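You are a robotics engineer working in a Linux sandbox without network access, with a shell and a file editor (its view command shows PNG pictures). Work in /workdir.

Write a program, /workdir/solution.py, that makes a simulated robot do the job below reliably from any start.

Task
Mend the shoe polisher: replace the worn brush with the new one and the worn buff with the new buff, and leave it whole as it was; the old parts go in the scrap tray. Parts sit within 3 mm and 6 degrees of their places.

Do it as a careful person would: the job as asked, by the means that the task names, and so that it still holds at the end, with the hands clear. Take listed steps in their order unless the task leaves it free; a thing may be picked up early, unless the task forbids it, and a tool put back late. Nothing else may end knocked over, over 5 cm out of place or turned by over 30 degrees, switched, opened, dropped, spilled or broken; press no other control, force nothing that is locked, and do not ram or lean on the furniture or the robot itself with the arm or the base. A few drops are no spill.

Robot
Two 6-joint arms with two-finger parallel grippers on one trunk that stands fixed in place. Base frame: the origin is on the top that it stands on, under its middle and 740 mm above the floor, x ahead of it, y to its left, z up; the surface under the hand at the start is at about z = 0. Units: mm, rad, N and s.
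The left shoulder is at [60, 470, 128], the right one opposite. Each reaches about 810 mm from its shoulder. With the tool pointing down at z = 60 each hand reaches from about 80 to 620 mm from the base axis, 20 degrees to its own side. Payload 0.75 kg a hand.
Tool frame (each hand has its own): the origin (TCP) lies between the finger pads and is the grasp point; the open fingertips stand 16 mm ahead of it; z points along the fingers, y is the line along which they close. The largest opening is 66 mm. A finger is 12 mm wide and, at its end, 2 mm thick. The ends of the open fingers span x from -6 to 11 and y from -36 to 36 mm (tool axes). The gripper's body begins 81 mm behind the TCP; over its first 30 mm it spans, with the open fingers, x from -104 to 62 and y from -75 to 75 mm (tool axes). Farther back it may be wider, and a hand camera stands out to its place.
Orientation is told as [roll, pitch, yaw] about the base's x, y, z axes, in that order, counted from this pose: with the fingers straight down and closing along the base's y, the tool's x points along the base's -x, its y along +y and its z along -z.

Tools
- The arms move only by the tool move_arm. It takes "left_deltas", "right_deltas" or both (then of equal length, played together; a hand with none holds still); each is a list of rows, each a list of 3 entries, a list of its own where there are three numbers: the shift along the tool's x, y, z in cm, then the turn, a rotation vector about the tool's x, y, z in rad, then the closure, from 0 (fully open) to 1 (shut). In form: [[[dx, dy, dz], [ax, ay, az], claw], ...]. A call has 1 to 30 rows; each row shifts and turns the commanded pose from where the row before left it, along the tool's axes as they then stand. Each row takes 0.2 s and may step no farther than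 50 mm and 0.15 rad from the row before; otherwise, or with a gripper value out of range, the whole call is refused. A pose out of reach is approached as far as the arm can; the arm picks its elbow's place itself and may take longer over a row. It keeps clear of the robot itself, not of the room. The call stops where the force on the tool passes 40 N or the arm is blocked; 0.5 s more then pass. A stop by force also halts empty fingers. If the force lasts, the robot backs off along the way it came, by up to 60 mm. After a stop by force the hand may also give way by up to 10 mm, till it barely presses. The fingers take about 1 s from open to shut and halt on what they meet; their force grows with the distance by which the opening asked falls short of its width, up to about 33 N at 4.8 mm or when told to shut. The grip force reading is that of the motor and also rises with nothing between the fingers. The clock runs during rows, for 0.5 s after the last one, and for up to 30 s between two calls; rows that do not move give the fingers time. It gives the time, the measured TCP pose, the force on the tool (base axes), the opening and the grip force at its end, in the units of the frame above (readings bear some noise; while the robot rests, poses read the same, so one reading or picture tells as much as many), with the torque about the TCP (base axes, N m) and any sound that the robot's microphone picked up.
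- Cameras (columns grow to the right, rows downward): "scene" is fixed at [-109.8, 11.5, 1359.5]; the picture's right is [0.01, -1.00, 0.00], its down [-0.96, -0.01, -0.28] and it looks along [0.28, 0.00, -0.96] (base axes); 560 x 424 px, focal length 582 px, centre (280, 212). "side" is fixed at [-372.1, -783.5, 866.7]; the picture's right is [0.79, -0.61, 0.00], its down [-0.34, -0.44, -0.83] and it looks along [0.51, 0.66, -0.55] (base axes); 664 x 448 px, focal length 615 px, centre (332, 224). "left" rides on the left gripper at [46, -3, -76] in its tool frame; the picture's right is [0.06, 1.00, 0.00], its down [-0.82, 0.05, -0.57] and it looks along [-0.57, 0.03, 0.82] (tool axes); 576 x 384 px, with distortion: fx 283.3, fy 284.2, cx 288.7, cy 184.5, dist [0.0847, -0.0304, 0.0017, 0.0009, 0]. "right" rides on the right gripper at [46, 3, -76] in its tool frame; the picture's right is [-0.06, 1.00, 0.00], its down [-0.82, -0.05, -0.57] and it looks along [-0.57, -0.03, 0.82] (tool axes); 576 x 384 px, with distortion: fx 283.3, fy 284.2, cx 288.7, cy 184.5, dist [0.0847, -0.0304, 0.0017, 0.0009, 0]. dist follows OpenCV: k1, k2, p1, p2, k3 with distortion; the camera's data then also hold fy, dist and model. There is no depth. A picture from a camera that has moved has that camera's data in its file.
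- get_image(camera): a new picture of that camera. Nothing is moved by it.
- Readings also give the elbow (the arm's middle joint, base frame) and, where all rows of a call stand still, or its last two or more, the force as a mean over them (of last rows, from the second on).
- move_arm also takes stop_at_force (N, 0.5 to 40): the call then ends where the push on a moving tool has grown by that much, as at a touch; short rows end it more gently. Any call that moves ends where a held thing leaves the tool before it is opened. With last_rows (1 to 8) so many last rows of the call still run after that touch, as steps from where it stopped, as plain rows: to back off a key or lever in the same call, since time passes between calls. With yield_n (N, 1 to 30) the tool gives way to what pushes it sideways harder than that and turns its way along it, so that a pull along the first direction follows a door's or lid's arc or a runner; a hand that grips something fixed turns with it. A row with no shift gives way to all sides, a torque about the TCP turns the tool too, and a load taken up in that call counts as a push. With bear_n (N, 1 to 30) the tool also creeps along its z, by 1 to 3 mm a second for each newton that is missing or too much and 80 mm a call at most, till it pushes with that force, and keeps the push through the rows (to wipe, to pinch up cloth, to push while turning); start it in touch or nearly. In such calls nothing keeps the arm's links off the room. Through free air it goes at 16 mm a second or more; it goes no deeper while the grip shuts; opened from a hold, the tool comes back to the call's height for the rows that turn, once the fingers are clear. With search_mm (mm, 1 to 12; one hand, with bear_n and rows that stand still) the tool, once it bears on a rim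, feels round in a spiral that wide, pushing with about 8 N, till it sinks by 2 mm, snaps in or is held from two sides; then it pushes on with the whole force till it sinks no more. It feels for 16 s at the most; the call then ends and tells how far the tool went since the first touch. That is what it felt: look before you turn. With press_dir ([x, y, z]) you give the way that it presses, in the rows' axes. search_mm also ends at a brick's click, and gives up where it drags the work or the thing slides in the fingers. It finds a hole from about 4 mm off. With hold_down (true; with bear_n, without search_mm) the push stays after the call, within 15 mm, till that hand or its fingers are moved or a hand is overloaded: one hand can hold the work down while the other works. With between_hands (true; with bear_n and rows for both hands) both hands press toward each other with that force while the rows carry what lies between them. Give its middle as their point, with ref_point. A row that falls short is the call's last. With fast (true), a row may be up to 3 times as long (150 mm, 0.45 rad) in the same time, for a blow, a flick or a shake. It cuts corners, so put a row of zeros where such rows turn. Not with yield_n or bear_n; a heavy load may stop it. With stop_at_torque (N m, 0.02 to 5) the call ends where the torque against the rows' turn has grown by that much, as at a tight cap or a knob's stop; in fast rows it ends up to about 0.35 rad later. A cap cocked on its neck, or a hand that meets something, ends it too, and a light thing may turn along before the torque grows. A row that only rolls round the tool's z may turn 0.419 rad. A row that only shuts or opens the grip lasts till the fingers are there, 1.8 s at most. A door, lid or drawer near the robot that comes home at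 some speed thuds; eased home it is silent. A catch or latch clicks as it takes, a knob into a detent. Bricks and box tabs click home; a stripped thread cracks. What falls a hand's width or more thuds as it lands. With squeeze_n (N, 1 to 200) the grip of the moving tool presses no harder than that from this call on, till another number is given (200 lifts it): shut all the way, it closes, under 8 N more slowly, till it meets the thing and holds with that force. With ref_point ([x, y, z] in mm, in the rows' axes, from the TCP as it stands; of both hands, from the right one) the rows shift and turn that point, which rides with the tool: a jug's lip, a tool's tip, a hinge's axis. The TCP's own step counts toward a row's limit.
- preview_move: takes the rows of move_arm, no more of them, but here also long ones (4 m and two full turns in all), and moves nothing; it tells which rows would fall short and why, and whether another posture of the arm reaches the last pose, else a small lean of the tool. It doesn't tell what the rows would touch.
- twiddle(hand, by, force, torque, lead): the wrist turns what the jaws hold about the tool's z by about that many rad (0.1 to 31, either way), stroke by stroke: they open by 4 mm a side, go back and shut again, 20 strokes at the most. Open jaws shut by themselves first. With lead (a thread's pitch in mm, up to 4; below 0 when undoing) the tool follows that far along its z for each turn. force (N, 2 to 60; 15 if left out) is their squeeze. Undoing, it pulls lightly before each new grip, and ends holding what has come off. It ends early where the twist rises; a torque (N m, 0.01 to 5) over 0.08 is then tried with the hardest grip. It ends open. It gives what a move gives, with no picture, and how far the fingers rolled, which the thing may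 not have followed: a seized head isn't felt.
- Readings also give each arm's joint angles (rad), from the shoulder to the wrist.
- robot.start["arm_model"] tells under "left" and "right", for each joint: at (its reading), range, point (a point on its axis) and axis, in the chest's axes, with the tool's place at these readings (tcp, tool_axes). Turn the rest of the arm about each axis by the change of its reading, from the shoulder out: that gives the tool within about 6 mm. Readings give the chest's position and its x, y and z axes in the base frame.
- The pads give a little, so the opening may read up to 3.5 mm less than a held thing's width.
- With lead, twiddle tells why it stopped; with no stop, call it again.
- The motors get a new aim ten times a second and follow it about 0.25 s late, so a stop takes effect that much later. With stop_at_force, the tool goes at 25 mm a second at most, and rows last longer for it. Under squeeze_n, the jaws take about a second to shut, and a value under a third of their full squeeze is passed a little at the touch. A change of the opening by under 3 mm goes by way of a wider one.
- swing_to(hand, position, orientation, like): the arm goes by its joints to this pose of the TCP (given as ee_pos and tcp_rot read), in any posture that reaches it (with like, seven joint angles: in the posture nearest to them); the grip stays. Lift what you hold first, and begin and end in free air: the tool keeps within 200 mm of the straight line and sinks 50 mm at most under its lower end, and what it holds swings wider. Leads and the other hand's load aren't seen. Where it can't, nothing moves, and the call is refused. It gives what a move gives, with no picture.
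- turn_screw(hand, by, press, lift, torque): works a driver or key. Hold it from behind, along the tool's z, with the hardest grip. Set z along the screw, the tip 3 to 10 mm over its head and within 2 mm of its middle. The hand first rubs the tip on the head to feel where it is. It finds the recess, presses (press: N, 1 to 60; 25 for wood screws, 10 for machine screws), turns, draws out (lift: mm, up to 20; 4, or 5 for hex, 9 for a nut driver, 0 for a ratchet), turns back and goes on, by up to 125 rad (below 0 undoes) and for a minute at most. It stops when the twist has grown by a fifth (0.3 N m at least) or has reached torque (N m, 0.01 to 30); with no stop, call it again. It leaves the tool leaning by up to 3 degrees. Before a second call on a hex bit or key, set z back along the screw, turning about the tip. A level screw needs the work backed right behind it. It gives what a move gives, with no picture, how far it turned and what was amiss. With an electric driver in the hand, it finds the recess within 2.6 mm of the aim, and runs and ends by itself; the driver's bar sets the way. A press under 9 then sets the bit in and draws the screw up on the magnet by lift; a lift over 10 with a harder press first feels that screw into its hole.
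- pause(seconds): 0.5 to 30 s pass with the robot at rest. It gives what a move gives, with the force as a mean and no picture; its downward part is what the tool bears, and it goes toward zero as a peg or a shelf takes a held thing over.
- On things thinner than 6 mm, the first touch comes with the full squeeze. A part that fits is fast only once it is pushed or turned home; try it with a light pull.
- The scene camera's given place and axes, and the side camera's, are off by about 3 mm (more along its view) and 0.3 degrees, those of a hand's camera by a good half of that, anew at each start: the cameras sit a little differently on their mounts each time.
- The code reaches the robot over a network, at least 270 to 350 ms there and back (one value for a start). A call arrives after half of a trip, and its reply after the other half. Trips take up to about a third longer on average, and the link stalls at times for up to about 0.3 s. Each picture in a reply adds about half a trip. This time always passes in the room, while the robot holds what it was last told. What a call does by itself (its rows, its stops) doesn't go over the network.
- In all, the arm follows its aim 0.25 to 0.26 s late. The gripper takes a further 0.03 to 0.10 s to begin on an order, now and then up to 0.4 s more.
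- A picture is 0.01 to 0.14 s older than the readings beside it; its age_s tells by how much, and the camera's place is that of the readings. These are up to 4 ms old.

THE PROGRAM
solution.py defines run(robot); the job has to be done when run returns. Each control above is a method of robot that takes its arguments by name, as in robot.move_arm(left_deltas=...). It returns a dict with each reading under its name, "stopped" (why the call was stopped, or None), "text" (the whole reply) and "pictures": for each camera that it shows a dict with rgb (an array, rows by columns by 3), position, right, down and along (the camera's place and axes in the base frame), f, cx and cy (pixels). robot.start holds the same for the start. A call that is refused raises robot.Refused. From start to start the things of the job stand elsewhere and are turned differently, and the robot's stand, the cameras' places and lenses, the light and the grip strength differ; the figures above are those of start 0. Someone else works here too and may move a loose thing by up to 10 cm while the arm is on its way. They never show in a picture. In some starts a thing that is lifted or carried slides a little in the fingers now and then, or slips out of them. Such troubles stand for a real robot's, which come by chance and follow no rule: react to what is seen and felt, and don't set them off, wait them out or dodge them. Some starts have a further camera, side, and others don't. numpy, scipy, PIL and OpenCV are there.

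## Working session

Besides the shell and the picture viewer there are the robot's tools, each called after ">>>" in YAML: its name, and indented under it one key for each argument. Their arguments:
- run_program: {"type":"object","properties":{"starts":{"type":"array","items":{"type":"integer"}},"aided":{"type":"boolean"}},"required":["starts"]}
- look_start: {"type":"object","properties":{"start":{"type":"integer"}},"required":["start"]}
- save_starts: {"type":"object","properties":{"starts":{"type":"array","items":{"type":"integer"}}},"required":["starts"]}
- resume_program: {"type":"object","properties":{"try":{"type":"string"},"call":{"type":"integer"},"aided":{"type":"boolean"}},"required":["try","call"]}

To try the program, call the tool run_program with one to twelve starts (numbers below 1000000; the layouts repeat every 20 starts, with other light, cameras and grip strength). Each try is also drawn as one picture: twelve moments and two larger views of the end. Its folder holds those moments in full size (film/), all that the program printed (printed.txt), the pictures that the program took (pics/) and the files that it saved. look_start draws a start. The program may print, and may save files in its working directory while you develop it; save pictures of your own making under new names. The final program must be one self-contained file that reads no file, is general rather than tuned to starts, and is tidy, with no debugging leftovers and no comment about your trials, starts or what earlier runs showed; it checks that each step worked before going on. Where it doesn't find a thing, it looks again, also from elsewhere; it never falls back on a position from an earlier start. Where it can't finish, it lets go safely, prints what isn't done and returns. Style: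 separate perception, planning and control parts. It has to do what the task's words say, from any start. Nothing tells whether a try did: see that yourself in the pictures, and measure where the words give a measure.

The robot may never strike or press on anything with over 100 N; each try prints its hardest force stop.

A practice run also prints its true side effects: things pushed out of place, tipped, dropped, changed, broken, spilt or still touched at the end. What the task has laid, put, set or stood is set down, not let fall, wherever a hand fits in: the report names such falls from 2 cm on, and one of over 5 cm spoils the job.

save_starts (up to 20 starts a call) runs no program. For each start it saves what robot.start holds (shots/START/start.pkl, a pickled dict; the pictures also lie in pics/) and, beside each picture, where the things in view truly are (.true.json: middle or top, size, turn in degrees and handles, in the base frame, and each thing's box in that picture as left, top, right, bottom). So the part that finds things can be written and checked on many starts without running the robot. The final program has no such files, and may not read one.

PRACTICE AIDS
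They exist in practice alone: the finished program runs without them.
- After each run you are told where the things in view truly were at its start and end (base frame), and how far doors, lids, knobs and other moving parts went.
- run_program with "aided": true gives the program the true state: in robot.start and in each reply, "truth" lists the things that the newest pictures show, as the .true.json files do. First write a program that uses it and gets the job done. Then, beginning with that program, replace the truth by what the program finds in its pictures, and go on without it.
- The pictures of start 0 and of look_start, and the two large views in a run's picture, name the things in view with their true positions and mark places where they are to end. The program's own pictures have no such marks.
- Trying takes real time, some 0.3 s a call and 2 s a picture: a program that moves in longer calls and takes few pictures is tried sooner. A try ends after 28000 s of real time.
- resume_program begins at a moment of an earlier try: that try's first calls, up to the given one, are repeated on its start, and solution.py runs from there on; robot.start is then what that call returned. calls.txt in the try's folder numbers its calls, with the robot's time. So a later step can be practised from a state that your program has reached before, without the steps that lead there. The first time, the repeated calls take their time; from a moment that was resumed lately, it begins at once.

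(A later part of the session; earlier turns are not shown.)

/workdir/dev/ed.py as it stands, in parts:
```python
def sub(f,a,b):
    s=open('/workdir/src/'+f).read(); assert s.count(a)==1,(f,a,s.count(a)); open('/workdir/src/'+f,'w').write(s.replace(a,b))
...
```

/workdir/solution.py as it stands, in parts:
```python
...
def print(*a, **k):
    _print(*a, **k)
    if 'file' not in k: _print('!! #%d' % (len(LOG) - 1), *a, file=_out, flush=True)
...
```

>>> run_program:
  starts: [4,444211,11,9]
  aided: true

```text
start 4: the program ran to its end; ended at 1050 s after 502 calls; force stops 0; side effects: none; picture: runs/048_start4/film.png
truly, at the start (base frame, mm): new brush middle [397.0, 231.0, 63.0], turned 32.0 degrees; shaft spacer middle [235.0, 170.0, 95.0], turned 90.0 degrees; new buff middle [287.0, -319.0, 63.0], turned 7.0 degrees; shaft spacer middle [235.0, -120.0, 95.0], turned -90.0 degrees; end cap middle [235.0, 190.0, 95.0], turned 90.0 degrees; end cap middle [235.0, -140.0, 95.0], turned 90.0 degrees; worn brush middle [235.0, 144.0, 95.0], turned 90.0 degrees; worn buff middle [235.0, -94.0, 95.0], turned -90.0 degrees; scrap tray top [378.0, -55.0, 4.0], turned -99.0 degrees; scrap tray middle [378.0, -55.0, 15.0], turned -99.0 degrees; wheel cradle middle [397.0, 231.0, 13.0], turned -58.0 degrees; wheel cradle middle [287.0, -319.0, 13.0], turned -83.0 degrees; leaflet middle [586.0, 27.0, 133.0], turned -90.0 degrees
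truly, at the end (base frame, mm): new brush middle [235.0, 144.0, 95.0], turned 180.0 degrees; shaft spacer middle [235.0, 169.0, 95.0], turned 0.0 degrees; new buff middle [235.0, -94.0, 95.0], turned 180.0 degrees; shaft spacer middle [235.0, -119.0, 95.0], turned 0.0 degrees; end cap middle [235.0, 190.0, 95.0], turned 180.0 degrees; end cap middle [235.0, -140.0, 95.0], turned 0.0 degrees; worn brush middle [393.0, 14.0, 22.0], turned 82.0 degrees; worn buff middle [368.0, -132.0, 22.0], turned 103.0 degrees; scrap tray top [378.0, -55.0, 4.0], turned -99.0 degrees; shoe nozzle middle [301.0, 535.0, 43.0], turned -90.0 degrees; short air tube middle [410.0, 535.0, 45.0], turned -90.0 degrees; shoe nozzle middle [301.0, 615.0, 43.0], turned -90.0 degrees; wheel cradle middle [287.0, -319.0, 13.0], turned -83.0 degrees; long air tube middle [410.0, 615.0, 70.0], turned -90.0 degrees; timer knob middle [195.0, 535.0, 9.0], turned -90.0 degrees; scent cartridge middle [195.0, 615.0, 20.0], turned -90.0 degrees
Trying again: the brush cap does not go onto the shaft.
Trying again: the brush cap does not go onto the shaft.
Trying again: the brush cap does not go onto the shaft.
Trying again: the brush cap does not go onto the shaft.
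Trying again: the buff cap does not go onto the shaft.
Trying again: the buff cap does not go onto the shaft.
Trying again: the buff cap does not go onto the shaft.

start 444211: the program ran to its end; ended at 1016 s after 492 calls; force stops 0; side effects: none; picture: runs/048_start444211/film.png
truly, at the start (base frame, mm): new brush middle [191.0, 312.0, 63.0], turned -34.0 degrees; shaft spacer middle [185.0, 170.0, 95.0], turned 90.0 degrees; new buff middle [215.0, -196.0, 63.0], turned -1.0 degrees; shaft spacer middle [185.0, -120.0, 95.0], turned -90.0 degrees; end cap middle [185.0, 190.0, 95.0], turned 90.0 degrees; end cap middle [185.0, -140.0, 95.0], turned 90.0 degrees; worn brush middle [185.0, 144.0, 95.0], turned 90.0 degrees; worn buff middle [185.0, -94.0, 95.0], turned -90.0 degrees; scrap tray top [329.0, 73.0, 4.0], turned 82.0 degrees; wheel cradle middle [191.0, 312.0, 13.0], turned -124.0 degrees; shoe nozzle middle [251.0, 535.0, 43.0], turned -90.0 degrees; short air tube middle [360.0, 535.0, 45.0], turned -90.0 degrees; leaflet middle [541.0, 103.0, 133.0], turned -90.0 degrees; scrap tray middle [329.0, 73.0, 15.0], turned 82.0 degrees; long air tube middle [360.0, 615.0, 70.0], turned -90.0 degrees; wheel cradle middle [215.0, -196.0, 13.0], turned -91.0 degrees
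truly, at the end (base frame, mm): new brush middle [185.0, 144.0, 95.0], turned 0.0 degrees; shaft spacer middle [185.0, 169.0, 95.0], turned 180.0 degrees; new buff middle [185.0, -94.0, 95.0], turned 0.0 degrees; shaft spacer middle [185.0, -119.0, 95.0], turned 0.0 degrees; end cap middle [185.0, 190.0, 95.0], turned 180.0 degrees; end cap middle [185.0, -140.0, 95.0], turned 0.0 degrees; worn brush middle [343.0, 147.0, 22.0], turned 82.0 degrees; worn buff middle [317.0, 7.0, 22.0], turned 80.0 degrees; scrap tray top [329.0, 73.0, 4.0], turned 82.0 degrees; shoe nozzle middle [251.0, 535.0, 43.0], turned -90.0 degrees; short air tube middle [360.0, 535.0, 45.0], turned -90.0 degrees; long air tube middle [360.0, 615.0, 70.0], turned -90.0 degrees; shoe nozzle middle [251.0, 615.0, 43.0], turned -90.0 degrees; wheel cradle middle [191.0, 312.0, 13.0], turned -124.0 degrees; timer knob middle [145.0, 535.0, 9.0], turned -90.0 degrees; wheel cradle middle [214.0, -231.0, 13.0], turned -93.0 degrees
Trying again: the brush cap does not go onto the shaft.
Trying again: the brush cap does not go onto the shaft.
Trying again: the brush cap does not go onto the shaft.
Trying again: the buff spacer slipped out of the fingers.
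Trying again: the buff cap does not go onto the shaft.
Trying again: the buff cap does not go onto the shaft.
Trying again: the buff cap does not go onto the shaft.

start 11: the program ran to its end; ended at 932 s after 455 calls; force stops 0; side effects: none; picture: runs/048_start11/film.png
truly, at the start (base frame, mm): new brush middle [191.0, 312.0, 63.0], turned -34.0 degrees; shaft spacer middle [185.0, 170.0, 95.0], turned 90.0 degrees; new buff middle [215.0, -196.0, 63.0], turned -1.0 degrees; shaft spacer middle [185.0, -120.0, 95.0], turned -90.0 degrees; end cap middle [185.0, 190.0, 95.0], turned 90.0 degrees; end cap middle [185.0, -140.0, 95.0], turned 90.0 degrees; worn brush middle [185.0, 144.0, 95.0], turned 90.0 degrees; worn buff middle [185.0, -94.0, 95.0], turned -90.0 degrees; scrap tray top [329.0, 73.0, 4.0], turned 82.0 degrees; wheel cradle middle [191.0, 312.0, 13.0], turned -124.0 degrees; leaflet middle [541.0, 103.0, 133.0], turned -90.0 degrees; short air tube middle [360.0, 535.0, 45.0], turned -90.0 degrees; shoe nozzle middle [251.0, 535.0, 43.0], turned -90.0 degrees; scrap tray middle [329.0, 73.0, 15.0], turned 82.0 degrees; long air tube middle [360.0, 615.0, 70.0], turned -90.0 degrees; timer knob middle [145.0, 535.0, 9.0], turned -90.0 degrees
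truly, at the end (base frame, mm): new brush middle [185.0, 144.0, 95.0], turned 0.0 degrees; shaft spacer middle [185.0, 169.0, 95.0], turned -1.0 degrees; new buff middle [185.0, -94.0, 95.0], turned 180.0 degrees; shaft spacer middle [185.0, -119.0, 95.0], turned 0.0 degrees; end cap middle [185.0, 190.0, 95.0], turned -180.0 degrees; end cap middle [185.0, -140.0, 95.0], turned 0.0 degrees; worn brush middle [340.0, 142.0, 22.0], turned 84.0 degrees; worn buff middle [318.0, -8.0, 22.0], turned 82.0 degrees; scrap tray top [329.0, 73.0, 4.0], turned 82.0 degrees; shoe nozzle middle [251.0, 535.0, 43.0], turned -90.0 degrees; short air tube middle [360.0, 535.0, 45.0], turned -90.0 degrees; long air tube middle [360.0, 615.0, 70.0], turned -90.0 degrees; shoe nozzle middle [251.0, 615.0, 43.0], turned -90.0 degrees; wheel cradle middle [191.0, 312.0, 13.0], turned -124.0 degrees; timer knob middle [145.0, 535.0, 9.0], turned -90.0 degrees; wheel cradle middle [215.0, -232.0, 13.0], turned -96.0 degrees
Trying again: the brush cap does not go onto the shaft.
Trying again: the brush cap does not go onto the shaft.
Trying again: the brush cap does not go onto the shaft.
Trying again: the buff cap does not go onto the shaft.
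Trying again: the buff cap does not go onto the shaft.
Trying again: the buff cap does not go onto the shaft.

start 9: the program ran to its end; ended at 753 s after 371 calls; force stops 0; side effects: none; picture: runs/048_start9/film.png
truly, at the start (base frame, mm): new brush middle [384.0, 216.0, 63.0], turned -26.0 degrees; shaft spacer middle [285.0, 20.0, 95.0], turned 90.0 degrees; new buff middle [480.0, -425.0, 63.0], turned -22.0 degrees; shaft spacer middle [285.0, -270.0, 95.0], turned -90.0 degrees; end cap middle [285.0, 40.0, 95.0], turned 90.0 degrees; end cap middle [285.0, -290.0, 95.0], turned 90.0 degrees; worn brush middle [285.0, -6.0, 95.0], turned 90.0 degrees; worn buff middle [285.0, -244.0, 95.0], turned -90.0 degrees; scrap tray top [455.0, -125.0, 4.0], turned -90.0 degrees; shoe nozzle middle [351.0, 465.0, 43.0], turned -90.0 degrees; shoe nozzle middle [351.0, 385.0, 43.0], turned -90.0 degrees; long air tube middle [460.0, 465.0, 70.0], turned -90.0 degrees; scent cartridge middle [245.0, 465.0, 20.0], turned -90.0 degrees; timer knob middle [245.0, 385.0, 9.0], turned -90.0 degrees; short air tube middle [460.0, 385.0, 45.0], turned -90.0 degrees; shoe dryer base middle [350.0, 695.0, 38.0], turned -90.0 degrees
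truly, at the end (base frame, mm): new brush middle [285.0, -6.0, 95.0], turned 180.0 degrees; shaft spacer middle [285.0, 20.0, 95.0], turned 180.0 degrees; new buff middle [285.0, -244.0, 95.0], turned 180.0 degrees; shaft spacer middle [285.0, -269.0, 95.0], turned 180.0 degrees; end cap middle [285.0, 40.0, 95.0], turned 0.0 degrees; end cap middle [285.0, -290.0, 95.0], turned 0.0 degrees; worn brush middle [457.0, -51.0, 22.0], turned 74.0 degrees; worn buff middle [456.0, -195.0, 22.0], turned 88.0 degrees; scrap tray top [455.0, -125.0, 4.0], turned -90.0 degrees; shoe nozzle middle [351.0, 465.0, 43.0], turned -90.0 degrees; shoe nozzle middle [351.0, 385.0, 43.0], turned -90.0 degrees; scent cartridge middle [245.0, 465.0, 20.0], turned -90.0 degrees; long air tube middle [460.0, 465.0, 70.0], turned -90.0 degrees; timer knob middle [245.0, 385.0, 9.0], turned -90.0 degrees; short air tube middle [460.0, 385.0, 45.0], turned -90.0 degrees; wheel cradle middle [480.0, -425.0, 13.0], turned -112.0 degrees
Trying again: the brush cap does not go onto the shaft.
Trying again: the brush cap does not go onto the shaft.
Trying again: the buff cap does not go onto the shaft.
```

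```bash
cd /workdir; for f in runs/048*/trace.txt; do echo "== $f"; awk '/^PROBE/{p=$2 $3; on=1} on&&/pushed/{o=$2} on&&/truth/{t=$NF; if(o=="True"){print p,o,"tilt",t; on=0}} on&&t!=""&&/ hand #/{h=$0; sub(/.*d\[/,"d[",h)} on&&/set_down/{g=$0; sub(/.*gap/,"gap",g); sub(/ q .*/,"",g); print p,o,"tilt",t,h,g; on=0; t=""}' $f; grep -c "seek" $f; done
```

```text
== runs/048_start11/trace.txt
(-3.7,0) False tilt 129 d[-1.2 -1.1  7.1] 16.3deg gap 8.8
(-3.2,0) False tilt 94 d[-0.3 -1.  -1.6] 0.3deg gap -0.7
(-2.7,0) False tilt 91 d[-0.3 -1.3 -1.6] 0.4deg gap -0.5
(0,0) True tilt 91
(-3.5,0) False tilt 95 d[-0.5  0.7  0.3] 0.2deg gap -0.5
(-2.7,0) False tilt 110 d[-0.4 -1.  -0.1] 0.3deg gap -0.3
(-2.2,0) False tilt 95 d[-1.7 -0.8 -2.8] 0.3deg gap -1.0
(0,0) True tilt 91
0
== runs/048_start4/trace.txt
(-3.7,0) False tilt 115 d[-1.1 -0.9  6. ] 19.4deg gap 3.8
(-3.2,0) False tilt 100 d[-2.7 -1.7 -0.8] 0.5deg gap -0.2
(-2.7,0) False tilt 114 d[-1.5 -1.2  4.5] 20.1deg gap 2.5
(0,0) False tilt 91 d[-0.9 -0.3 -0.2] 0.1deg gap -0.9
(0,0) True tilt 92
(-3.5,0) False tilt 108 d[-4.2  0.9 -4.1] 0.3deg gap -3.0
(-2.7,0) False tilt 92 d[-0.7  0.4 -0.2] 0.1deg gap 0.7
(-2.2,0) False tilt 98 d[-1.6  0.5 -0.4] 0.2deg gap -1.2
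(0,0) True tilt 90
0
== runs/048_start444211/trace.txt
(-3.7,0) False tilt 124 d[ 1.6 -0.4  6.8] 17.3deg gap 7.5
(-3.2,0) False tilt 93 d[ 1.7  0.8 -1.6] 0.3deg gap -1.3
(-2.7,0) False tilt 96 d[ 0.8 -0.  -1.8] 0.0deg gap -1.5
(0,0) True tilt 90
(-3.5,0) False tilt 115 d[-2.4  0.4  7.3] 18.6deg gap 6.6
(-2.7,0) False tilt 128 d[-1.1  1.1 12.5] 14.9deg gap 11.7
(-2.2,0) False tilt 131 d[ 0.9  0.2 11.5] 17.2deg gap 10.3
(0,0) True tilt 90
1
== runs/048_start9/trace.txt
(-3.7,0) False tilt 99 d[0.7 0.5 3.6] 0.5deg gap 3.4
(-3.2,0) False tilt 94 d[-0.5  0.5 -1.5] 0.2deg gap -1.0
(-2.7,0) True tilt 90
(-3.5,0) False tilt 90 d[ 0.9  0.1 -1.4] 0.0deg gap -1.7
(-2.7,0) True tilt 91
1
```

```bash
cd /workdir && cat src/a_head.py src/b_view.py
```

```text
"""Mend the shoe polisher: change its brush and its buff for the new ones.

Each end of the shaft carries a wheel, a spacer and a snap-on cap.  The hand on
that side takes the three off, lays the worn wheel in the scrap tray and puts the
new wheel, the spacer and the cap back on.  The arms' readings are off by an
amount that changes with the posture, so each grasp and each insertion is aimed
with the hand's own camera.

Parts of this file: geometry, perception, planning, control, the job.
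Units: mm, rad, N, in the robot's base frame.
"""
import itertools

import cv2
import numpy as np
from scipy import sparse
from scipy.sparse.csgraph import connected_components
from scipy.spatial import cKDTree
from scipy.spatial.transform import Rotation


class Mishap(Exception):
    """A step did not work; it may be tried again."""


class Failure(Exception):
    """The job cannot be finished."""


# =============================================================================
# Geometry
# =============================================================================
UP = np.array([0.0, 0.0, 1.0])
AHEAD = np.array([1.0, 0.0, 0.0])
TOOL_DOWN = np.diag([-1.0, 1.0, -1.0])


def unit(v):
    v = np.asarray(v, float)
    return v / np.linalg.norm(v)


def level(v):
    """The horizontal direction of a vector."""
    return unit([v[0], v[1], 0.0])


def turn(vector):
    """The rotation matrix of a rotation vector."""
    return cv2.Rodrigues(np.asarray(vector, float))[0]


def turn_of(matrix):
    """The rotation vector of a rotation matrix."""
    return cv2.Rodrigues(matrix)[0][:, 0]


def turn_between(a, b):
    """The smallest rotation that takes direction a to direction b."""
    normal = np.cross(a, b)
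    sine = np.linalg.norm(normal)
    return turn(normal / max(sine, 1e-9) * np.arctan2(sine, a @ b))


def angle_between(a, b):
    return float(np.arctan2(np.linalg.norm(np.cross(a, b)), a @ b))


def frame(z, x=None):
    """Axes (as columns) with the given z, and with x as near as can be to the given x."""
    z = unit(z)
    if x is None:
        x = UP if abs(z[2]) < 0.9 else AHEAD
    x = unit(x - z * (x @ z))
    return np.column_stack([x, np.cross(z, x), z])


def heading(yaw):
    return np.array([np.cos(yaw), np.sin(yaw), 0.0])


def on_bench(point):
    """Whether a point lies in the part of the bench that the arms can work on."""
    return -60 < point[0] < 680 and abs(point[1]) < 580


def grid(reach, step):
    """Horizontal shifts that cover a disc, the shortest first."""
    line = np.arange(-np.floor(reach / step), reach / step + 1e-6) * step
    shifts = np.array([[x, y, 0.0] for x in line for y in line if np.hypot(x, y) <= reach + step / 2])
    return shifts[np.argsort(np.linalg.norm(shifts, axis=1), kind="stable")]


def circle(radius, z, count=16):
    return np.array([heading(angle) * radius + UP * z for angle in np.arange(count) * 2 * np.pi / count])


def nearest_axes(columns):
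    """Exact axes from rounded ones."""
    return Rotation.from_matrix(np.array(columns, float).T).as_matrix()


def cross_matrices(vectors):
    return np.cross(np.eye(3), vectors[:, None])


class Pose:
    """A place p and axes R."""

    def __init__(self, p, R):
        self.p, self.R = np.array(p, float), np.array(R, float)

    @property
    def axis(self):
        return self.R[:, 2]

    def __mul__(self, other):
        return Pose(self.p + self.R @ other.p, self.R @ other.R)

    def inverse(self):
        return Pose(-self.R.T @ self.p, self.R.T)

    def apply(self, points):
        return np.asarray(points) @ self.R.T + self.p

    def local(self, points):
        return (np.asarray(points) - self.p) @ self.R

    def moved(self, shift):
        return Pose(self.p + shift, self.R)

    def along(self, distance):
        return self.moved(self.axis * distance)

    def spun(self, vector):
        """This pose turned about its own axes."""
        return Pose(self.p, self.R @ turn(vector))

    def flipped(self):
        return self.spun([np.pi, 0, 0])

    def nudged(self, step):
        """This pose shifted by step[:3] and turned about its place by step[3:]."""
        return Pose(self.p + step[:3], turn(step[3:]) @ self.R)

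    def step_to(self, other):
        return np.concatenate([other.p - self.p, turn_of(other.R @ self.R.T)])

    def apart(self, other):
        """How far a hand-sized thing moves between the two poses."""
        span = self.step_to(other)
        return max(np.linalg.norm(span[:3]), 60 * np.linalg.norm(span[3:]))

    def towards(self, other, share):
        return self.nudged(self.step_to(other) * share)


def nearest_on(poses, point):
    """The pose on the line through these poses that comes nearest to the point."""
    line = [a.towards(b, share) for a, b in zip(poses, poses[1:]) for share in np.linspace(0, 1, 11)]
    return min(line, key=lambda pose: np.linalg.norm(pose.p - point))


def tool_reading(reply, side):
    angles = reply[side + "_tcp_rot"]
    return Pose(reply[side + "_ee_pos"], Rotation.from_euler("xyz", angles).as_matrix() @ TOOL_DOWN)


def camera_reading(picture):
    return Pose(picture["position"], nearest_axes([picture[name] for name in ("right", "down", "along")]))


class Linkage:
    """An arm's joints and camera, with the errors of its readings.

    errors: shift and turn of the arm's foot, offsets of the six joints, shift and turn of
    the camera on its mount.  Joint angles are always those that the motors read.
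    """

    spread = np.array([5.0] * 3 + [0.008] * 3 + [0.012] * 3 + [0.06] * 3 + [1.8] * 3 + [0.003] * 3)

    def __init__(self, start, side):
        model = start["arm_model"][side]
        chest = Pose(start["chest position"], nearest_axes(start["chest axes"]))
        self.moving = [i for i, (low, high) in enumerate(model["range"]) if high > low]
        self.zero = np.array(model["at"])[self.moving]
        self.limits = np.array(model["range"])[self.moving]
        self.points = chest.apply(np.array(model["point"])[self.moving])
        self.axes = np.array([chest.R @ unit(model["axis"][i]) for i in self.moving])
        self.tool = chest * Pose(model["tcp"], nearest_axes(model["tool_axes"]))
        self.mount = tool_reading(start, side).inverse() * camera_reading(start["pictures"][side])
        self.shoulder = self.points[1]
        self.errors = np.zeros(18)

    def unfold(self, joints):
        """The tool's pose as it is read, and the joints' places and axes."""
        R, shift = np.eye(3), np.zeros(3)
        points, axes = np.empty((6, 3)), np.empty((6, 3))
        for i, angle in enumerate(joints - self.zero):
            points[i], axes[i] = R @ self.points[i] + shift, R @ self.axes[i]
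            R = R @ turn(self.axes[i] * angle)
            shift = points[i] - R @ self.points[i]
        return Pose(shift, R) * self.tool, points, axes

    def solve(self, reading, joints):
        """The joint angles, next to the given ones, at which the tool reads so."""
        scale = np.array([1, 1, 1, 200, 200, 200.0])
        for _ in range(40):
            tool, points, axes = self.unfold(joints)
            miss = tool.step_to(reading) * scale
            if miss @ miss < 1e-4:
                break
            rates = np.hstack([np.cross(axes, tool.p - points), axes]) * scale
            step = np.linalg.solve(rates @ rates.T + np.eye(6), rates @ miss)
            joints = joints + step / max(1.0, np.abs(step).max() / 0.3)
        return joints

    def _foot(self, errors):
        R = turn(errors[3:6])
        return Pose(errors[:3] + self.shoulder - R @ self.shoulder, R)

    def true_tool(self, joints, errors=None):
        errors = self.errors if errors is None else errors
        return self._foot(errors) * self.unfold(joints + errors[6:12])[0]

    def true_camera(self, joints, errors):
        return self.true_tool(joints, errors) * self.mount.nudged(errors[12:])

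    def joints_for(self, pose, joints):
        """The joint angles, next to the given ones, that put the tool truly at this pose."""
        offsets = self.errors[6:12]
        return self.solve(self._foot(self.errors).inverse() * pose, joints + offsets) - offsets


class Stand:
    """A fixed camera, with the errors of its given place."""

    spread = np.array([3.5] * 3 + [0.005] * 3)

    def __init__(self, picture):
        self.given = camera_reading(picture)
        self.errors = np.zeros(6)

    def true_camera(self, joints, errors):
        return self.given.nudged(errors)


# =============================================================================
# Perception: pictures
# =============================================================================
FINGER_SECTIONS = [(17, -4, 10, 2), (1, -7, 14.5, 6.5), (-15, -10, 19, 11), (-30, -15, 23.5, 16.5),
                   (-45, -20, 28, 22), (-60, -22, 30, 24)]
"""A finger's cross-sections: tool z, least and greatest tool x, thickness."""

WOOD = np.array([0.07, -0.24])
COLOURS = {"green": (-1.5, -0.2, -0.2, 0.28), "red": (0.24, 4.0, -0.1, 0.6), "brown": (0.22, 0.9, -0.8, -0.12),
           "yellow": (-0.1, 0.24, -3.0, -0.36), "table": (-0.07, 0.08, -0.12, 0.08)}
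"""Ranges of log(red / green) and log(blue / green), counted from those of the table's wood."""


class View:
    """A picture, taken from a Stand or from a Linkage whose fingers hide part of it."""

    def __init__(self, picture, carrier, joints=None, opening=0.0):
        self.rgb = np.asarray(picture["rgb"], np.float32)
        self.height, self.width = self.rgb.shape[:2]
        self.focal = np.array([picture["f"], picture.get("fy", picture["f"])], float)
        self.centre = np.array([picture["cx"], picture["cy"]], float) - 0.5
        self.dist = np.array(picture.get("dist", np.zeros(5)), float)
        self.carrier, self.joints, self.opening = carrier, joints, opening
        if joints is not None:
            self.joints = carrier.solve(camera_reading(picture) * carrier.mount.inverse(), joints)
        self.place()
        self.covered = np.zeros((self.height, self.width), np.uint8)
        if joints is not None:
            self._cover_fingers()
        red, green, blue = cv2.split(cv2.GaussianBlur(self.rgb, (0, 0), 0.7))
        self.tones = cv2.merge([(red + green + blue) / 3, 1.3 * (red - green), 1.3 * (green - blue)])
        self.redness = np.log((red + 6) * (blue + 6) / (green + 6) ** 2)
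        self._edge_maps, self._chroma, self._sums = None, None, {}

    def place(self):
        """Work out the camera's pose from what is now known of its carrier's errors."""
        self.pose = self.carrier.true_camera(self.joints, self.carrier.errors)
        self.tool = None if self.joints is None else self.carrier.true_tool(self.joints)

    def _cover_fingers(self):
        for side in (-1, 1):
            corners = np.array([[x, side * (self.opening / 2 + y), z]
                                for z, x0, x1, thick in FINGER_SECTIONS
                                for x in (x0, x1) for y in (0, thick)])
            seen = self.pose.local(self.tool.apply(corners))
            pixels = seen[:, :2] / np.maximum(seen[:, 2:], 8.0) * self.focal + self.centre
            cv2.fillConvexPoly(self.covered, cv2.convexHull(pixels.astype(np.int32)), 1)
        self.covered = cv2.dilate(self.covered, np.ones((9, 9), np.uint8))

    def project(self, points):
        seen = self.pose.local(points)
        xy = seen[..., :2] / np.maximum(seen[..., 2:], 1.0)
        x, y = xy[..., 0], xy[..., 1]
        r2 = np.minimum(x * x + y * y, 2.0)
        k1, k2, p1, p2, k3 = self.dist
        gain = 1 + r2 * (k1 + r2 * (k2 + r2 * k3))
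        bent = np.stack([x * gain + 2 * p1 * x * y + p2 * (r2 + 2 * x * x),
                         y * gain + p1 * (r2 + 2 * y * y) + 2 * p2 * x * y], -1)
        return bent * self.focal + self.centre

    def slopes(self, pixels):
        """The pixels' places on the plane one unit ahead of the camera."""
        bent = (np.asarray(pixels, float).reshape(-1, 1, 2) - self.centre) / self.focal
        return cv2.undistortPoints(bent, np.eye(3), self.dist)[:, 0]

    def rays(self, pixels):
        """Unit directions in the base frame through these pixels."""
        xy = self.slopes(pixels)
        rays = np.column_stack([xy, np.ones(len(xy))]) @ self.pose.R.T
        return rays / np.linalg.norm(rays, axis=1, keepdims=True)

    def at_height(self, pixels, z):
        """Where the rays through these pixels reach the height z."""
        rays = self.rays(pixels)
        return self.pose.p + rays * ((z - self.pose.p[2]) / np.minimum(rays[:, 2:], -1e-3))

    def pixel_size(self, point):
        return max(self.pose.local(point)[2], 30.0) / self.focal[0]

    def shows(self, points, margin=3):
        """Which points lie in the picture and not behind a finger."""
        pixels = np.round(self.project(points)).astype(int)
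        limit = np.array([self.width, self.height]) - 1
        shown = np.all((pixels >= margin) & (pixels <= limit - margin), -1)
        shown &= self.pose.local(points)[..., 2] > 25
        pixels = np.clip(pixels, 0, limit)
        covered = self.covered[pixels[..., 1], pixels[..., 0]] > 0
        if self.tool is not None:
            covered &= np.abs(self.tool.local(points)[..., 1]) > self.opening / 2 - 3
        return shown & ~covered

    def sample(self, image, pixels, how=cv2.INTER_LINEAR):
        """The image's values at an array of pixel positions."""
        flat = np.asarray(pixels, np.float32).reshape(len(pixels), -1, 2)
        values = cv2.remap(image, flat, None, how, borderMode=cv2.BORDER_REPLICATE)
        return values.reshape(pixels.shape[:-1] + image.shape[2:])

    def coloured(self, colour):
        """Which pixels have this colour."""
        if self._chroma is None:
            logs = np.log(cv2.GaussianBlur(self.rgb, (0, 0), 0.9) + 6)
            chroma = logs[..., [0, 2]] - logs[..., 1:2]
            wood = np.all(np.abs(chroma - WOOD) < 0.15, -1) & (logs[..., 1] > np.median(logs[..., 1]))
            reference = np.median(chroma[wood], 0) if wood.sum() > 2000 else WOOD
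            self._chroma = chroma - reference, logs[..., 1] - np.percentile(logs[..., 1], 80)
        (chroma, light), (r0, r1, b0, b1) = self._chroma, COLOURS[colour]
        inside = (chroma[..., 0] > r0) & (chroma[..., 0] < r1) & (chroma[..., 1] > b0) & (chroma[..., 1] < b1)
        return inside & (self.covered == 0) & (light > (-0.8 if colour == "table" else -2.3))

    def running_sums(self, colour):
        """Along each row, the sum of the evidence for a thing of this colour; bare table counts against."""
        if colour not in self._sums:
            filled = cv2.morphologyEx(self.coloured(colour).astype(np.uint8), cv2.MORPH_CLOSE, np.ones((7, 7)))
            evidence = np.pad(np.where(self.coloured("table"), -0.7, filled), 1)
            self._sums[colour] = (np.cumsum(evidence, 1) - evidence / 2).astype(np.float32)
        return self._sums[colour]

    def blobs(self, mask, height, least):
        """The places, at this height, of the mask's patches that cover at least so many square mm."""
        mask = cv2.morphologyEx(mask.astype(np.uint8), cv2.MORPH_CLOSE, np.ones((3, 3)))
        _, _, stats, middles = cv2.connectedComponentsWithStats(mask)
        if len(stats) < 2:
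            return []
        places = self.at_height(middles[1:], height)
        areas = stats[1:, 4] * (self.pose.local(places)[:, 2] / self.focal[0]) ** 2
        return [places[i] for i in np.argsort(-areas) if areas[i] > least and on_bench(places[i])]

    def edge_maps(self, count=12):
        """For each direction of a normal, how strong an edge there is near each pixel (0 to 1)."""
        if self._edge_maps is None:
            light = cv2.GaussianBlur(self.tones[..., 0], (0, 0), 4) + 20
            gx = cv2.Sobel(self.tones, cv2.CV_32F, 1, 0, scale=1 / 8) / light[..., None]
            gy = cv2.Sobel(self.tones, cv2.CV_32F, 0, 1, scale=1 / 8) / light[..., None]
            xx, xy, yy = (cv2.GaussianBlur((a * b).sum(2), (0, 0), 0.8)
                          for a, b in ((gx, gx), (gx, gy), (gy, gy)))
            maps = []
            for angle in np.arange(count) * np.pi / count:
                c, s = float(np.cos(angle)), float(np.sin(angle))
                across = c * c * xx + 2 * c * s * xy + s * s * yy
                strength = np.sqrt(np.maximum(across - 4 * (xx + yy - across), 0))
                maps.append(strength / (strength + 0.04))
            self._edge_maps = np.array(maps)
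        return self._edge_maps
```

```bash
cd /workdir && cat src/d_survey.py src/f_figure.py; sed -n 1,94p src/h_plan.py; sed -n 155,215p src/h_plan.py; sed -n 252,332p src/h_plan.py
```

```text
# =============================================================================
# Perception: calibrating the arms on what their cameras see
# =============================================================================
class Survey:
    """Pictures of the room at rest, adjusted together to find the errors of their carriers."""

    def __init__(self):
        self.views, self.slopes, self.marks, self.links = [], [], [], []
        self.points = np.zeros((0, 3))
        self.support = {}

    def add(self, view):
        """Find the picture's features, and link them with those of the earlier pictures."""
        light = view.rgb.mean(2)
        mask = cv2.erode(((light > 0.3 * np.median(light)) & (view.covered == 0)).astype(np.uint8),
                         np.ones((5, 5)))
        spots, marks = cv2.SIFT_create(1800, 3, 0.008, 12).detectAndCompute(light.astype(np.uint8), mask)
        if len(spots) < 30:
            return
        marks = np.sqrt(marks / marks.sum(1, keepdims=True))
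        slopes = view.slopes(np.array([spot.pt for spot in spots]) - 0.25)
        first, earlier = sum(map(len, self.slopes)), 0
        for old_slopes, old_marks in zip(self.slopes, self.marks):
            likeness = marks @ old_marks.T
            two = np.sqrt(np.maximum(1 - np.partition(likeness, -2, axis=1)[:, -2:], 0))
            new = np.flatnonzero(two[:, 1] < 0.77 * two[:, 0])
            old = likeness[new].argmax(1)
            if len(new) >= 12:
                _, agree = cv2.findEssentialMat(slopes[new], old_slopes[old], np.eye(3),
                                                cv2.RANSAC, 0.999, 1.2 / view.focal[0])
                if agree is not None and agree.sum() >= 12:
                    self.links.append(np.column_stack([first + new, earlier + old])[agree[:, 0] > 0])
            earlier += len(old_slopes)
        self.views.append(view)
        self.slopes.append(slopes)
        self.marks.append(marks)

    def _tracks(self):
        """For each sighting of a linked feature: its picture, its point and its slopes."""
        pictures = np.repeat(np.arange(len(self.views)), [len(s) for s in self.slopes])
        links = np.vstack(self.links)
        graph = sparse.coo_matrix((np.ones(len(links)), links.T), shape=(len(pictures),) * 2)
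        _, points = connected_components(graph, directed=False)
        sizes = np.bincount(points)
        distinct = np.bincount(np.unique(points * len(self.views) + pictures) // len(self.views))
        keep = ((sizes > 1) & (sizes == distinct))[points]
        return pictures[keep], np.unique(points[keep], return_inverse=True)[1], np.vstack(self.slopes)[keep]

    def _rates(self, carriers):
        """How each camera's pose changes with each error."""
        rows = []
        for view in self.views:
            row = []
            for carrier in carriers:
                block = np.zeros((6, len(carrier.errors)))
                for i, step in enumerate(np.diag(carrier.spread * 0.01) if carrier is view.carrier else ()):
                    moved = carrier.true_camera(view.joints, carrier.errors + step)
                    block[:, i] = view.pose.step_to(moved) / step[i]
                row.append(block)
            rows.append(np.hstack(row))
        return np.array(rows)

    def adjust(self):
        """Bundle adjustment of the carriers' errors and the points; the table is put at z = 0."""
        if not self.links:
            return
        picture, point, slopes = self._tracks()
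        carriers = list(dict.fromkeys(view.carrier for view in self.views))
        spread = np.concatenate([carrier.spread for carrier in carriers])
        focal = np.array([view.focal[0] for view in self.views])[picture]
        per_point = sparse.csr_matrix((np.ones(len(point)), (point, np.arange(len(point)))))

        def summed(values):
            return (per_point @ values.reshape(len(values), -1)).reshape((-1,) + values.shape[1:])

        for stage, blur in enumerate(np.repeat([20, 10, 5, 2.5, 1.2, 0.7], 4)):
            eyes = np.array([view.pose.p for view in self.views])[picture]
            axes = np.array([view.pose.R for view in self.views])[picture]
            if stage % 4 == 0 and blur > 2:
                rays = np.einsum("nij,nj->ni", axes, np.column_stack([slopes, np.ones(len(slopes))]))
                rays /= np.linalg.norm(rays, axis=1, keepdims=True)
                across = 1.001 * np.eye(3) - rays[:, :, None] * rays[:, None]
                places = np.linalg.solve(summed(across), summed(across @ (eyes + 350 * rays)[..., None]))[..., 0]
            sight = places[point] - eyes
            seen = np.einsum("nji,nj->ni", axes, sight)
            depth = np.maximum(seen[:, 2:], 20)
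            miss = (slopes - seen[:, :2] / depth) * focal[:, None]
            misfit = np.linalg.norm(miss, axis=1) / blur
            weight = ((seen[:, 2] > 30) / (1 + misfit ** 2) ** (2 if blur < 2 else 1) / blur ** 2)[:, None, None]
            lens = np.concatenate([np.broadcast_to(np.eye(2), (len(seen), 2, 2)),
                                   -(seen[:, :2] / depth)[..., None]], 2) * (focal[:, None] / depth)[..., None]
            by_point = lens @ axes.transpose(0, 2, 1)
            by_error = np.concatenate([-by_point, by_point @ cross_matrices(sight)], 2) @ self._rates(carriers)[picture]

            weighted = (weight * by_point).transpose(0, 2, 1)
            firmness = summed(weighted @ by_point) + np.eye(3) / 150 ** 2
            pull = summed(weighted @ miss[..., None])
            if blur < 5:
                on_table = 0.2 / (2 * blur) ** 2 / (1 + (places[:, 2] / (2 * blur)) ** 2) ** 2
                firmness[:, 2, 2] += on_table
                pull[:, 2, 0] -= on_table * places[:, 2]
            coupling = summed(weighted @ by_error)
            follow = np.linalg.solve(firmness, coupling)
            flat, flat_follow = (weight * by_error).reshape(-1, len(spread)), follow.reshape(-1, len(spread))
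            errors = np.concatenate([carrier.errors for carrier in carriers])
            step = np.linalg.solve(
                flat.T @ by_error.reshape(flat.shape) - coupling.reshape(flat_follow.shape).T @ flat_follow
                + np.diag(spread ** -2.0),
                flat.T @ miss.ravel() - flat_follow.T @ pull.ravel() - errors / spread ** 2)
            places += np.linalg.solve(firmness, pull)[..., 0] - follow @ step
            for carrier in carriers:
                carrier.errors, step = carrier.errors + step[:len(carrier.errors)], step[len(carrier.errors):]
            for view in self.views:
                view.place()

        sound = misfit < 1.5
        sharp = np.linalg.eigvalsh(firmness)[:, 0] > 1 / 5 ** 2
        self.points = places[(np.bincount(point, sound) >= 3) & sharp]
        counts = np.bincount(picture, sound, len(self.views))
        self.support = {carrier: sum(count >= 25 for count, view in zip(counts, self.views) if view.carrier is carrier)
                        for carrier in carriers}


# =============================================================================
# Perception: finding a thing by its colours
# =============================================================================
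class Figure:
    """Convex pieces, each a colour and its corners, about a level z axis with x pointing up."""

    def __init__(self, *pieces):
        self.pieces = pieces

    def cover(self, views, pose, shifts):
        """For each shift of the pose, the evidence within the pieces' silhouettes; and their area."""
        evidence, area = np.zeros(len(shifts)), 1e-6
        for view, (colour, corners) in itertools.product(views, self.pieces):
            placed = pose.apply(corners)
            if view.pose.local(placed)[:, 2].min() < 45:
                continue
            hull = placed[cv2.convexHull(view.project(placed).astype(np.float32), returnPoints=False)[:, 0]]
            ring = np.vstack([np.linspace(a, b, int(np.linalg.norm(b - a) / 4) + 1, endpoint=False)
                              for a, b in zip(hull, np.roll(hull, -1, 0))])
            pixels = view.project(ring + shifts[:, None])
            rise = (np.roll(pixels[..., 1], -1, 1) - np.roll(pixels[..., 1], 1, 1)) / 2
            rise *= view.pixel_size(pose.p) ** 2
            evidence += (view.sample(view.running_sums(colour), pixels + 1) * rise).sum(1)
            area += pixels[0, :, 0] @ rise[0]
        return evidence, area

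    def match(self, views, guess, reach, swing):
        """The best pose within reach of the guess, and turned by no more than swing from it."""
        for _ in range(5):
            shifts, best = grid(reach, reach / 6), None
            for angle in np.linspace(-swing, swing, 2 * int(max(2, swing / 0.09)) + 1):
                turned = guess.nudged(np.array([0, 0, 0, 0, 0, angle]))
                evidence, area = self.cover(views, turned, shifts)
                evidence -= 1e-3 * (np.linalg.norm(shifts, axis=1) + 50 * abs(angle))
                if best is None or evidence.max() > best[0]:
                    best = evidence.max(), area, turned.moved(shifts[evidence.argmax()])
            guess, reach, swing = best[2], reach / 2.5, min(swing / 2, 0.12)
        return Fit(guess, best[0] / best[1], best[1])

    def find(self, view, height):
        """The best match anywhere on the bench."""
        colour, corners = self.pieces[0]
        _, length, width = np.ptp(corners, axis=0)
        places = view.blobs(view.coloured(colour), height, 0.12 * length * width)[:4]
        fits = [self.match([view], Pose(place, frame([0, 1, 0])), 0.35 * max(length, width), np.pi / 2)
                for place in places]
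        return max(fits, key=lambda fit: fit.score, default=Fit(None, 0.0, 0.0))


def drum_corners(radius, low, high):
    return np.vstack([circle(radius, low), circle(radius, high)])


def box_corners(*ranges):
    return np.array(list(itertools.product(*ranges)), float)


POLISHER_FIGURE = Figure(
    ("green", np.vstack([drum_corners(50, -55, 55), drum_corners(30, -75, 75),
                         box_corners((-90, -85), (-56, 56), (-66, 66))])),
    ("red", drum_corners(14, 152, 176)), ("red", drum_corners(14, -176, -152)))
TRAY_FIGURE = Figure(("red", np.vstack([box_corners((-15, 15), (-60, 60), (-145, 145)),
                                        box_corners((-15, 15), (-67.5, 67.5), (-138, 138))])))
WHEEL_FIGURES = {colour: Figure((colour, drum_corners(54, -18, 18))) for colour in ("brown", "yellow")}


# =============================================================================
# Planning: the room
# =============================================================================
class Solid:
    """A box with three half sizes, or a drum with a radius and a half length."""

    def __init__(self, pose, half):
        self.pose, self.half = pose, np.asarray(half, float)

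    def distances(self, points):
        local = np.abs(self.pose.local(points))
        if len(self.half) == 2:
            local = np.stack([np.hypot(local[..., 0], local[..., 1]), local[..., 2]], -1)
        over = local - self.half
        return np.linalg.norm(np.maximum(over, 0), axis=-1) + np.minimum(over.max(-1), 0)


def column(point, radius, height):
    return Solid(Pose([point[0], point[1], 0.0], np.eye(3)), [radius, height])


class Room:
    """What is known to stand where."""

    def __init__(self, shoulders):
        self.robot = [column([0, 0], 52, 125), Solid(Pose([-80, 0, 340], frame([-0.34, 0, 1])), [32, 260])]
        for shoulder in shoulders:
            self.robot += [column(shoulder, 115, 22), column(shoulder, 72, 170)]
        self.polisher, self.tray, self.parts, self.clutter = None, None, [], None

    def solids(self, but=()):
        solids = list(self.robot)
        if self.polisher is not None:
            foot = self.polisher.moved(-UP * AXIS_HEIGHT)
            solids += [Solid(self.polisher, half) for half in ([51, 66], [36, 76], [24, 100.7], [16, PIN_TIP])]
            solids += [Solid(foot, [14, 61, 71]), Solid(foot, [70, 42, 58])]
        if self.tray is not None:
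            for i, sign in itertools.product((1, 2), (-1, 1)):
                wall = np.where(np.arange(3) == i, 1.5, TRAY_HALF)
                solids.append(Solid(self.tray.moved(self.tray.R[:, i] * sign * (TRAY_HALF[i] - 1.5)), wall))
        for part in self.parts:
            if part not in but and not part.lost:
                solids.append(Solid(part.pose, [part.kind.radius, part.kind.half]))
            if part.cradle is not None:
                solids.append(Solid(part.cradle, [13, 50, 32]))
        return solids

    def note_clutter(self, points):
        """Keep those of the surveyed points that belong to no known thing."""
        points = points[(points[:, 2] > 12) & (points[:, 2] < 300)]
        points = points[np.min([solid.distances(points) for solid in self.solids()], 0) > 22]
        if len(points) > 2:
            company = cKDTree(points).query(points, 3)[0][:, 2]
            self.clutter = cKDTree(points[company < 45]) if np.any(company < 45) else None

    def distances(self, points, but=()):
        """How far each point is from the nearest thing; the table does not count."""
        nearest = np.min([solid.distances(points) for solid in self.solids(but)], 0)
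        if self.clutter is not None:
            nearest = np.minimum(nearest, self.clutter.query(points, distance_upper_bound=90)[0] - 12)
        return nearest

    def admits(self, part, pose):
        """Whether a part can be at this pose without being inside another thing."""
        kind = part.kind
        if self.distances(pose.apply([0 * UP, kind.half * UP]), [part]).min() < 5:
            return False
        return kind is WHEEL or self.distances(pose.apply(kind.skin), [part]).min() > -7

    def within_tray(self, points):
        """How far inside the tray's walls the outermost of the points is."""
        return np.min(TRAY_HALF[1:] - 3 - np.abs(self.tray.local(points)[..., 1:]))

    def floor(self, point):
        return TRAY_FLOOR if self.within_tray(point) > 0 else 0.0

    def screens(self, but=()):
        """The round things that can hide a part from a camera."""
        return [(BARE_POLISHER, self.polisher)] + [(part.kind.body, part.pose) for part in self.parts
                                                   if part not in but and not part.lost]


# =============================================================================
# Planning: the hand
# =============================================================================
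HAND_BODY = np.vstack([
    [[x, y, z] for x in np.linspace(-104, 62, 8) for y in np.linspace(-75, 75, 7) for z in (-81, -115)
     if z == -81 or abs(y) == 75 or x in (-104, 62)],
    box_corners((-104, -50), (-30, 0, 30), (-160,)), circle(45, -160, 8), circle(50, -215, 8)])
CAMERA_PLACE = np.array([46.0, 0.0, -76.0])
CAMERA_DIP = 0.607
"""The angle between the tool's z and its camera's line of sight."""
def both_ways(kind, pose):
    """A part's pose and, if its two ends are alike, the reversed one."""
    return [pose] if kind is CAP else [pose, pose.flipped()]


def wheel_layings(spot, away, by_bore):
    """The ways to leave a wheel on a spot: their cost, its pose, the shifts in and out, its pose at rest.

    Held by its faces, the wheel's lower edge is set down and the fingers slip out from under it;
    where there is no room for that, it is stood up.
    """
    flat = Pose(spot + UP * WHEEL.half, frame(UP, away))
    if by_bore:
        yield 0, flat, UP * 44, UP * 20, flat
        return
    for tilt_cost, tilt in ((0, 30), (40, 36), (90, 44), (600, 54)):
        c, s, _ = heading(np.radians(tilt))
        up_face, face = away * c + UP * s, UP * c - away * s
        wheel = Pose(spot + (up_face - away) * WHEEL.radius + face * WHEEL.half, frame(face, up_face))
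        for cost, entry in ((0, UP * 44), (120, UP * 10 + up_face * 75)):
            yield cost + tilt_cost, wheel, entry, away * 38, flat
    for roll in (0, 0.5):
        wheel = Pose(spot + UP * WHEEL.radius, frame(away)).spun(UP * roll)
        yield 2000, wheel, UP * 44, wheel.R[:, 0] * 38, wheel


def awkwardness(joints):
    """The cost of a posture with a stretched elbow or with a wrist that is straight or much turned."""
    _, _, elbow, twist, bend, roll = np.abs(joints)
    excess = np.maximum([1.0 - elbow, 0.6 - bend, bend - 1.3, roll - 2.3], 0)
    return 25 * twist + 20 * roll + excess @ [400, 600, 300, 900]


class Planner:
    """Chooses poses and routes for one arm."""

    def __init__(self, room, arm, other):
        self.room, self.arm, self.other, self.linkage = room, arm, other, arm.linkage
        self.chosen, self.shunned = None, []

    def posture(self, pose):
        """The elbow-up joint angles for a tool pose, or None if it is out of reach."""
        linkage = self.linkage
        joints = np.array([linkage.zero[0], 0.0, 1.9, 0.0, 1.2, 0.0])
        now, then = level(linkage.true_tool(joints).p - linkage.shoulder), level(pose.p - linkage.shoulder)
        joints[0] += turn_of(turn_between(now, then)) @ linkage.axes[0]
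        axes = linkage.true_tool(joints).R
        joints = linkage.joints_for(Pose(pose.p, turn_between(axes[:, 2], pose.axis) @ axes), joints)
        joints[5] += turn_of(pose.R @ linkage.true_tool(joints).R.T) @ linkage.unfold(joints)[2][5]
        joints = linkage.joints_for(pose, joints)
        if joints[4] < 0:
            joints = linkage.joints_for(pose, joints * [1, 1, 1, 1, -1, 1] + [0, 0, 0, np.pi, 0, np.pi])
        joints = (joints + np.pi) % (2 * np.pi) - np.pi
        return joints if self.reaches(joints, pose, 0.06) and joints[4] > 0.2 else None

    def leeway(self, joints):
        """How near the joints come to their limits; below zero, how far they go beyond."""
        low, high = self.linkage.limits.T
        return np.minimum(joints - low, high - joints).min()

    def reaches(self, joints, pose, margin):

    def route(self, goal):
        """Joint angles to the goal; if there is no room overhead, the hand leaves and arrives along its fingers."""
        ends = (self.arm.pose, self.arm.joints), (goal, self.posture(goal))
        if ends[1][1] is None:
            raise Mishap("a pose is out of reach")
        for back in (0, 40, 80):
            path = self.arch(*(self.line(pose, joints, pose.along(-back)) for pose, joints in ends))
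            if path is not None:
                return path[1:]
        raise Mishap("there is no free route")

    def arch(self, lead, tail):
        """Joint angles out along the lead, up, across as low as there is room, down, and in along the tail."""
        arm, least, best = self.arm, 1e4, None
        start, goal = self.linkage.true_tool(lead[-1]), self.linkage.true_tool(tail[-1])
        load = None if arm.held is None else arm.hold.apply(arm.held.kind.skin)
        low = min(start.p[2], goal.p[2])
        ways = itertools.product(np.arange(low, max(low, 330) + 1, 25), (0, -50, -110, 70))
        for cost, height, bulge in sorted((0.6 * height + abs(bulge), height, bulge) for height, bulge in ways):
            if cost >= least:
                break
            rise = self.line(start, lead[-1], start.moved(UP * max(height - start.p[2], 0)))
            fall = self.line(goal, tail[-1], goal.moved(UP * max(height - goal.p[2], 0)))
            across = self.swing(rise[-1], fall[-1], bulge)
            path = np.vstack([lead[:-1], rise[:-1], across, fall[-2::-1], tail[-2::-1]])
            poses = [self.linkage.true_tool(joints) for joints in path]
            room = np.min(self.clearances(poses, arm.opening, [arm.held], load), 0)
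            cost += np.sum(np.maximum(22 - room, 0) ** 2)
            blocked = np.any(room < min(4, room[0] - 1, room[-1] - 1))
            if cost < least and not blocked and self.leeway(path) >= min(self.leeway(path[0]), 0):
                least, best = cost, path
        return best

    def swing(self, first, last, bulge):
        """Joint angles from first to last, the tool bulging away from the shoulder by so much."""
        shares = np.linspace(0, 1, int(np.abs((last - first) * [18, 18, 14, 11, 11, 10]).max()) + 3)[:, None]
        middle = (first + last) / 2
        pose = self.linkage.true_tool(middle)
        aside = self.linkage.joints_for(pose.moved(level(pose.p - self.linkage.shoulder) * bulge), middle)
        return first + shares * (last - first) + np.sin(np.pi * shares) * (aside - middle)

    def line(self, start, joints, goal, step=25.0):
        """Joint angles along a straight line as far as the arm reaches, beginning with the given ones."""
        span = start.step_to(goal)
        count = int(np.ceil(max(np.linalg.norm(span[:3]), 250 * np.linalg.norm(span[3:])) / step))
        path = [joints]
        for i in range(count):
            pose = start.towards(goal, (i + 1) / count)
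            joints = self.linkage.joints_for(pose, path[-1])
            if not self.reaches(joints, pose, 0.02):
                break
            path.append(joints)

    def rest(self):
        """A pose in which the arm is out of the way and hides nothing."""
        return Pose([self.linkage.shoulder[0] + 230, 0.93 * self.linkage.shoulder[1], 320], TOOL_DOWN)

    def viewpoint(self, target, distance, elevation, away=None):
        """A pose for looking at the target, if possible from the given side."""
        away = level(self.linkage.shoulder - target if away is None else away)
        options = []
        for swing, more, rise in itertools.product(np.arange(-3, 3.1, 0.4) + 0.2, (0, 40, 90), (0, 0.2, -0.25, -0.5)):
            pose = looking(target, turn(UP * swing) @ away, elevation + rise, distance + more)
            options.append((150 * abs(swing) + more + 300 * abs(rise), [pose], pose))
        return self.choose([option for option in options if option[1][0].p[2] > 60], 66)

    def survey_poses(self, end):
        """Varied poses round one end of the polisher, all well above it."""
        out = level(end.axis)
        front = np.cross(out, UP) * np.sign(np.cross(out, UP)[0])
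        spots = [(0, 120, 320, -front, 90, 0), (120, 200, 230, -front, 90, 0), (30, 140, 215, -front, 60, 0),
                 (110, 140, 230, out, 40, 1), (0, 190, 205, -front, 90, 0), (-60, 220, 215, out - front, 72, 0),
                 (0, 215, 205, out, 60, 0), (10, 215, 215, out, 42, 0), (-90, 150, 215, out - 0.4 * front, 108, 0)]
        poses = []
        for ahead, outward, z, away, pitch, sideways in spots:
            R = leaning(unit(away), np.radians(pitch))
            place = end.p + front * ahead + out * outward + UP * (z - end.p[2])
            poses.append(Pose(place, frame(R[:, 2], -front) if sideways else R))
        return [pose for pose in poses if self.choose([(0, [pose], True)], 66)]
```

```bash
cd /workdir && python3 - <<'EOF'
import sys; sys.path.insert(0,'dev')
from ed import *
sub('a_head.py','''new wheel, the spacer and the cap back on.  The arms' readings are off by an
amount that changes with the posture, so each grasp and each insertion is aimed
with the hand's own camera.
''','''new wheel, the spacer and the cap back on.  The arms' readings are off by an
amount that changes with the posture, so the arms are first calibrated on what
their cameras see, and each grasp and each insertion is aimed by camera.
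''')
EOF
bash dev/build.sh && cp solution.py /tmp/final049.py && rm -rf /tmp/src049 && cp -r src /tmp/src049 && grep -nE "truth|open\(|pickle|trace|say\(|TODO|debug" solution.py; python3 - <<'EOF'
import ast,re
s=open('/workdir/solution.py').read(); t=ast.parse(s)
names=[n.name for n in ast.walk(t) if isinstance(n,(ast.FunctionDef,ast.ClassDef))]+[x.id for n in t.body if isinstance(n,ast.Assign) for tg in n.targets for x in ast.walk(tg) if isinstance(x,ast.Name)]
print('unused:',[n for n in set(names) if len(re.findall(r'\b'+n+r'\b',s))<2 and not n.startswith('__')])
EOF
awk 'length>120' solution.py | wc -l; md5sum solution.py
```

```text
2233 solution.py
unused: ['run']
0
980d49d5392af56b668000fd9cd41815  solution.py
```

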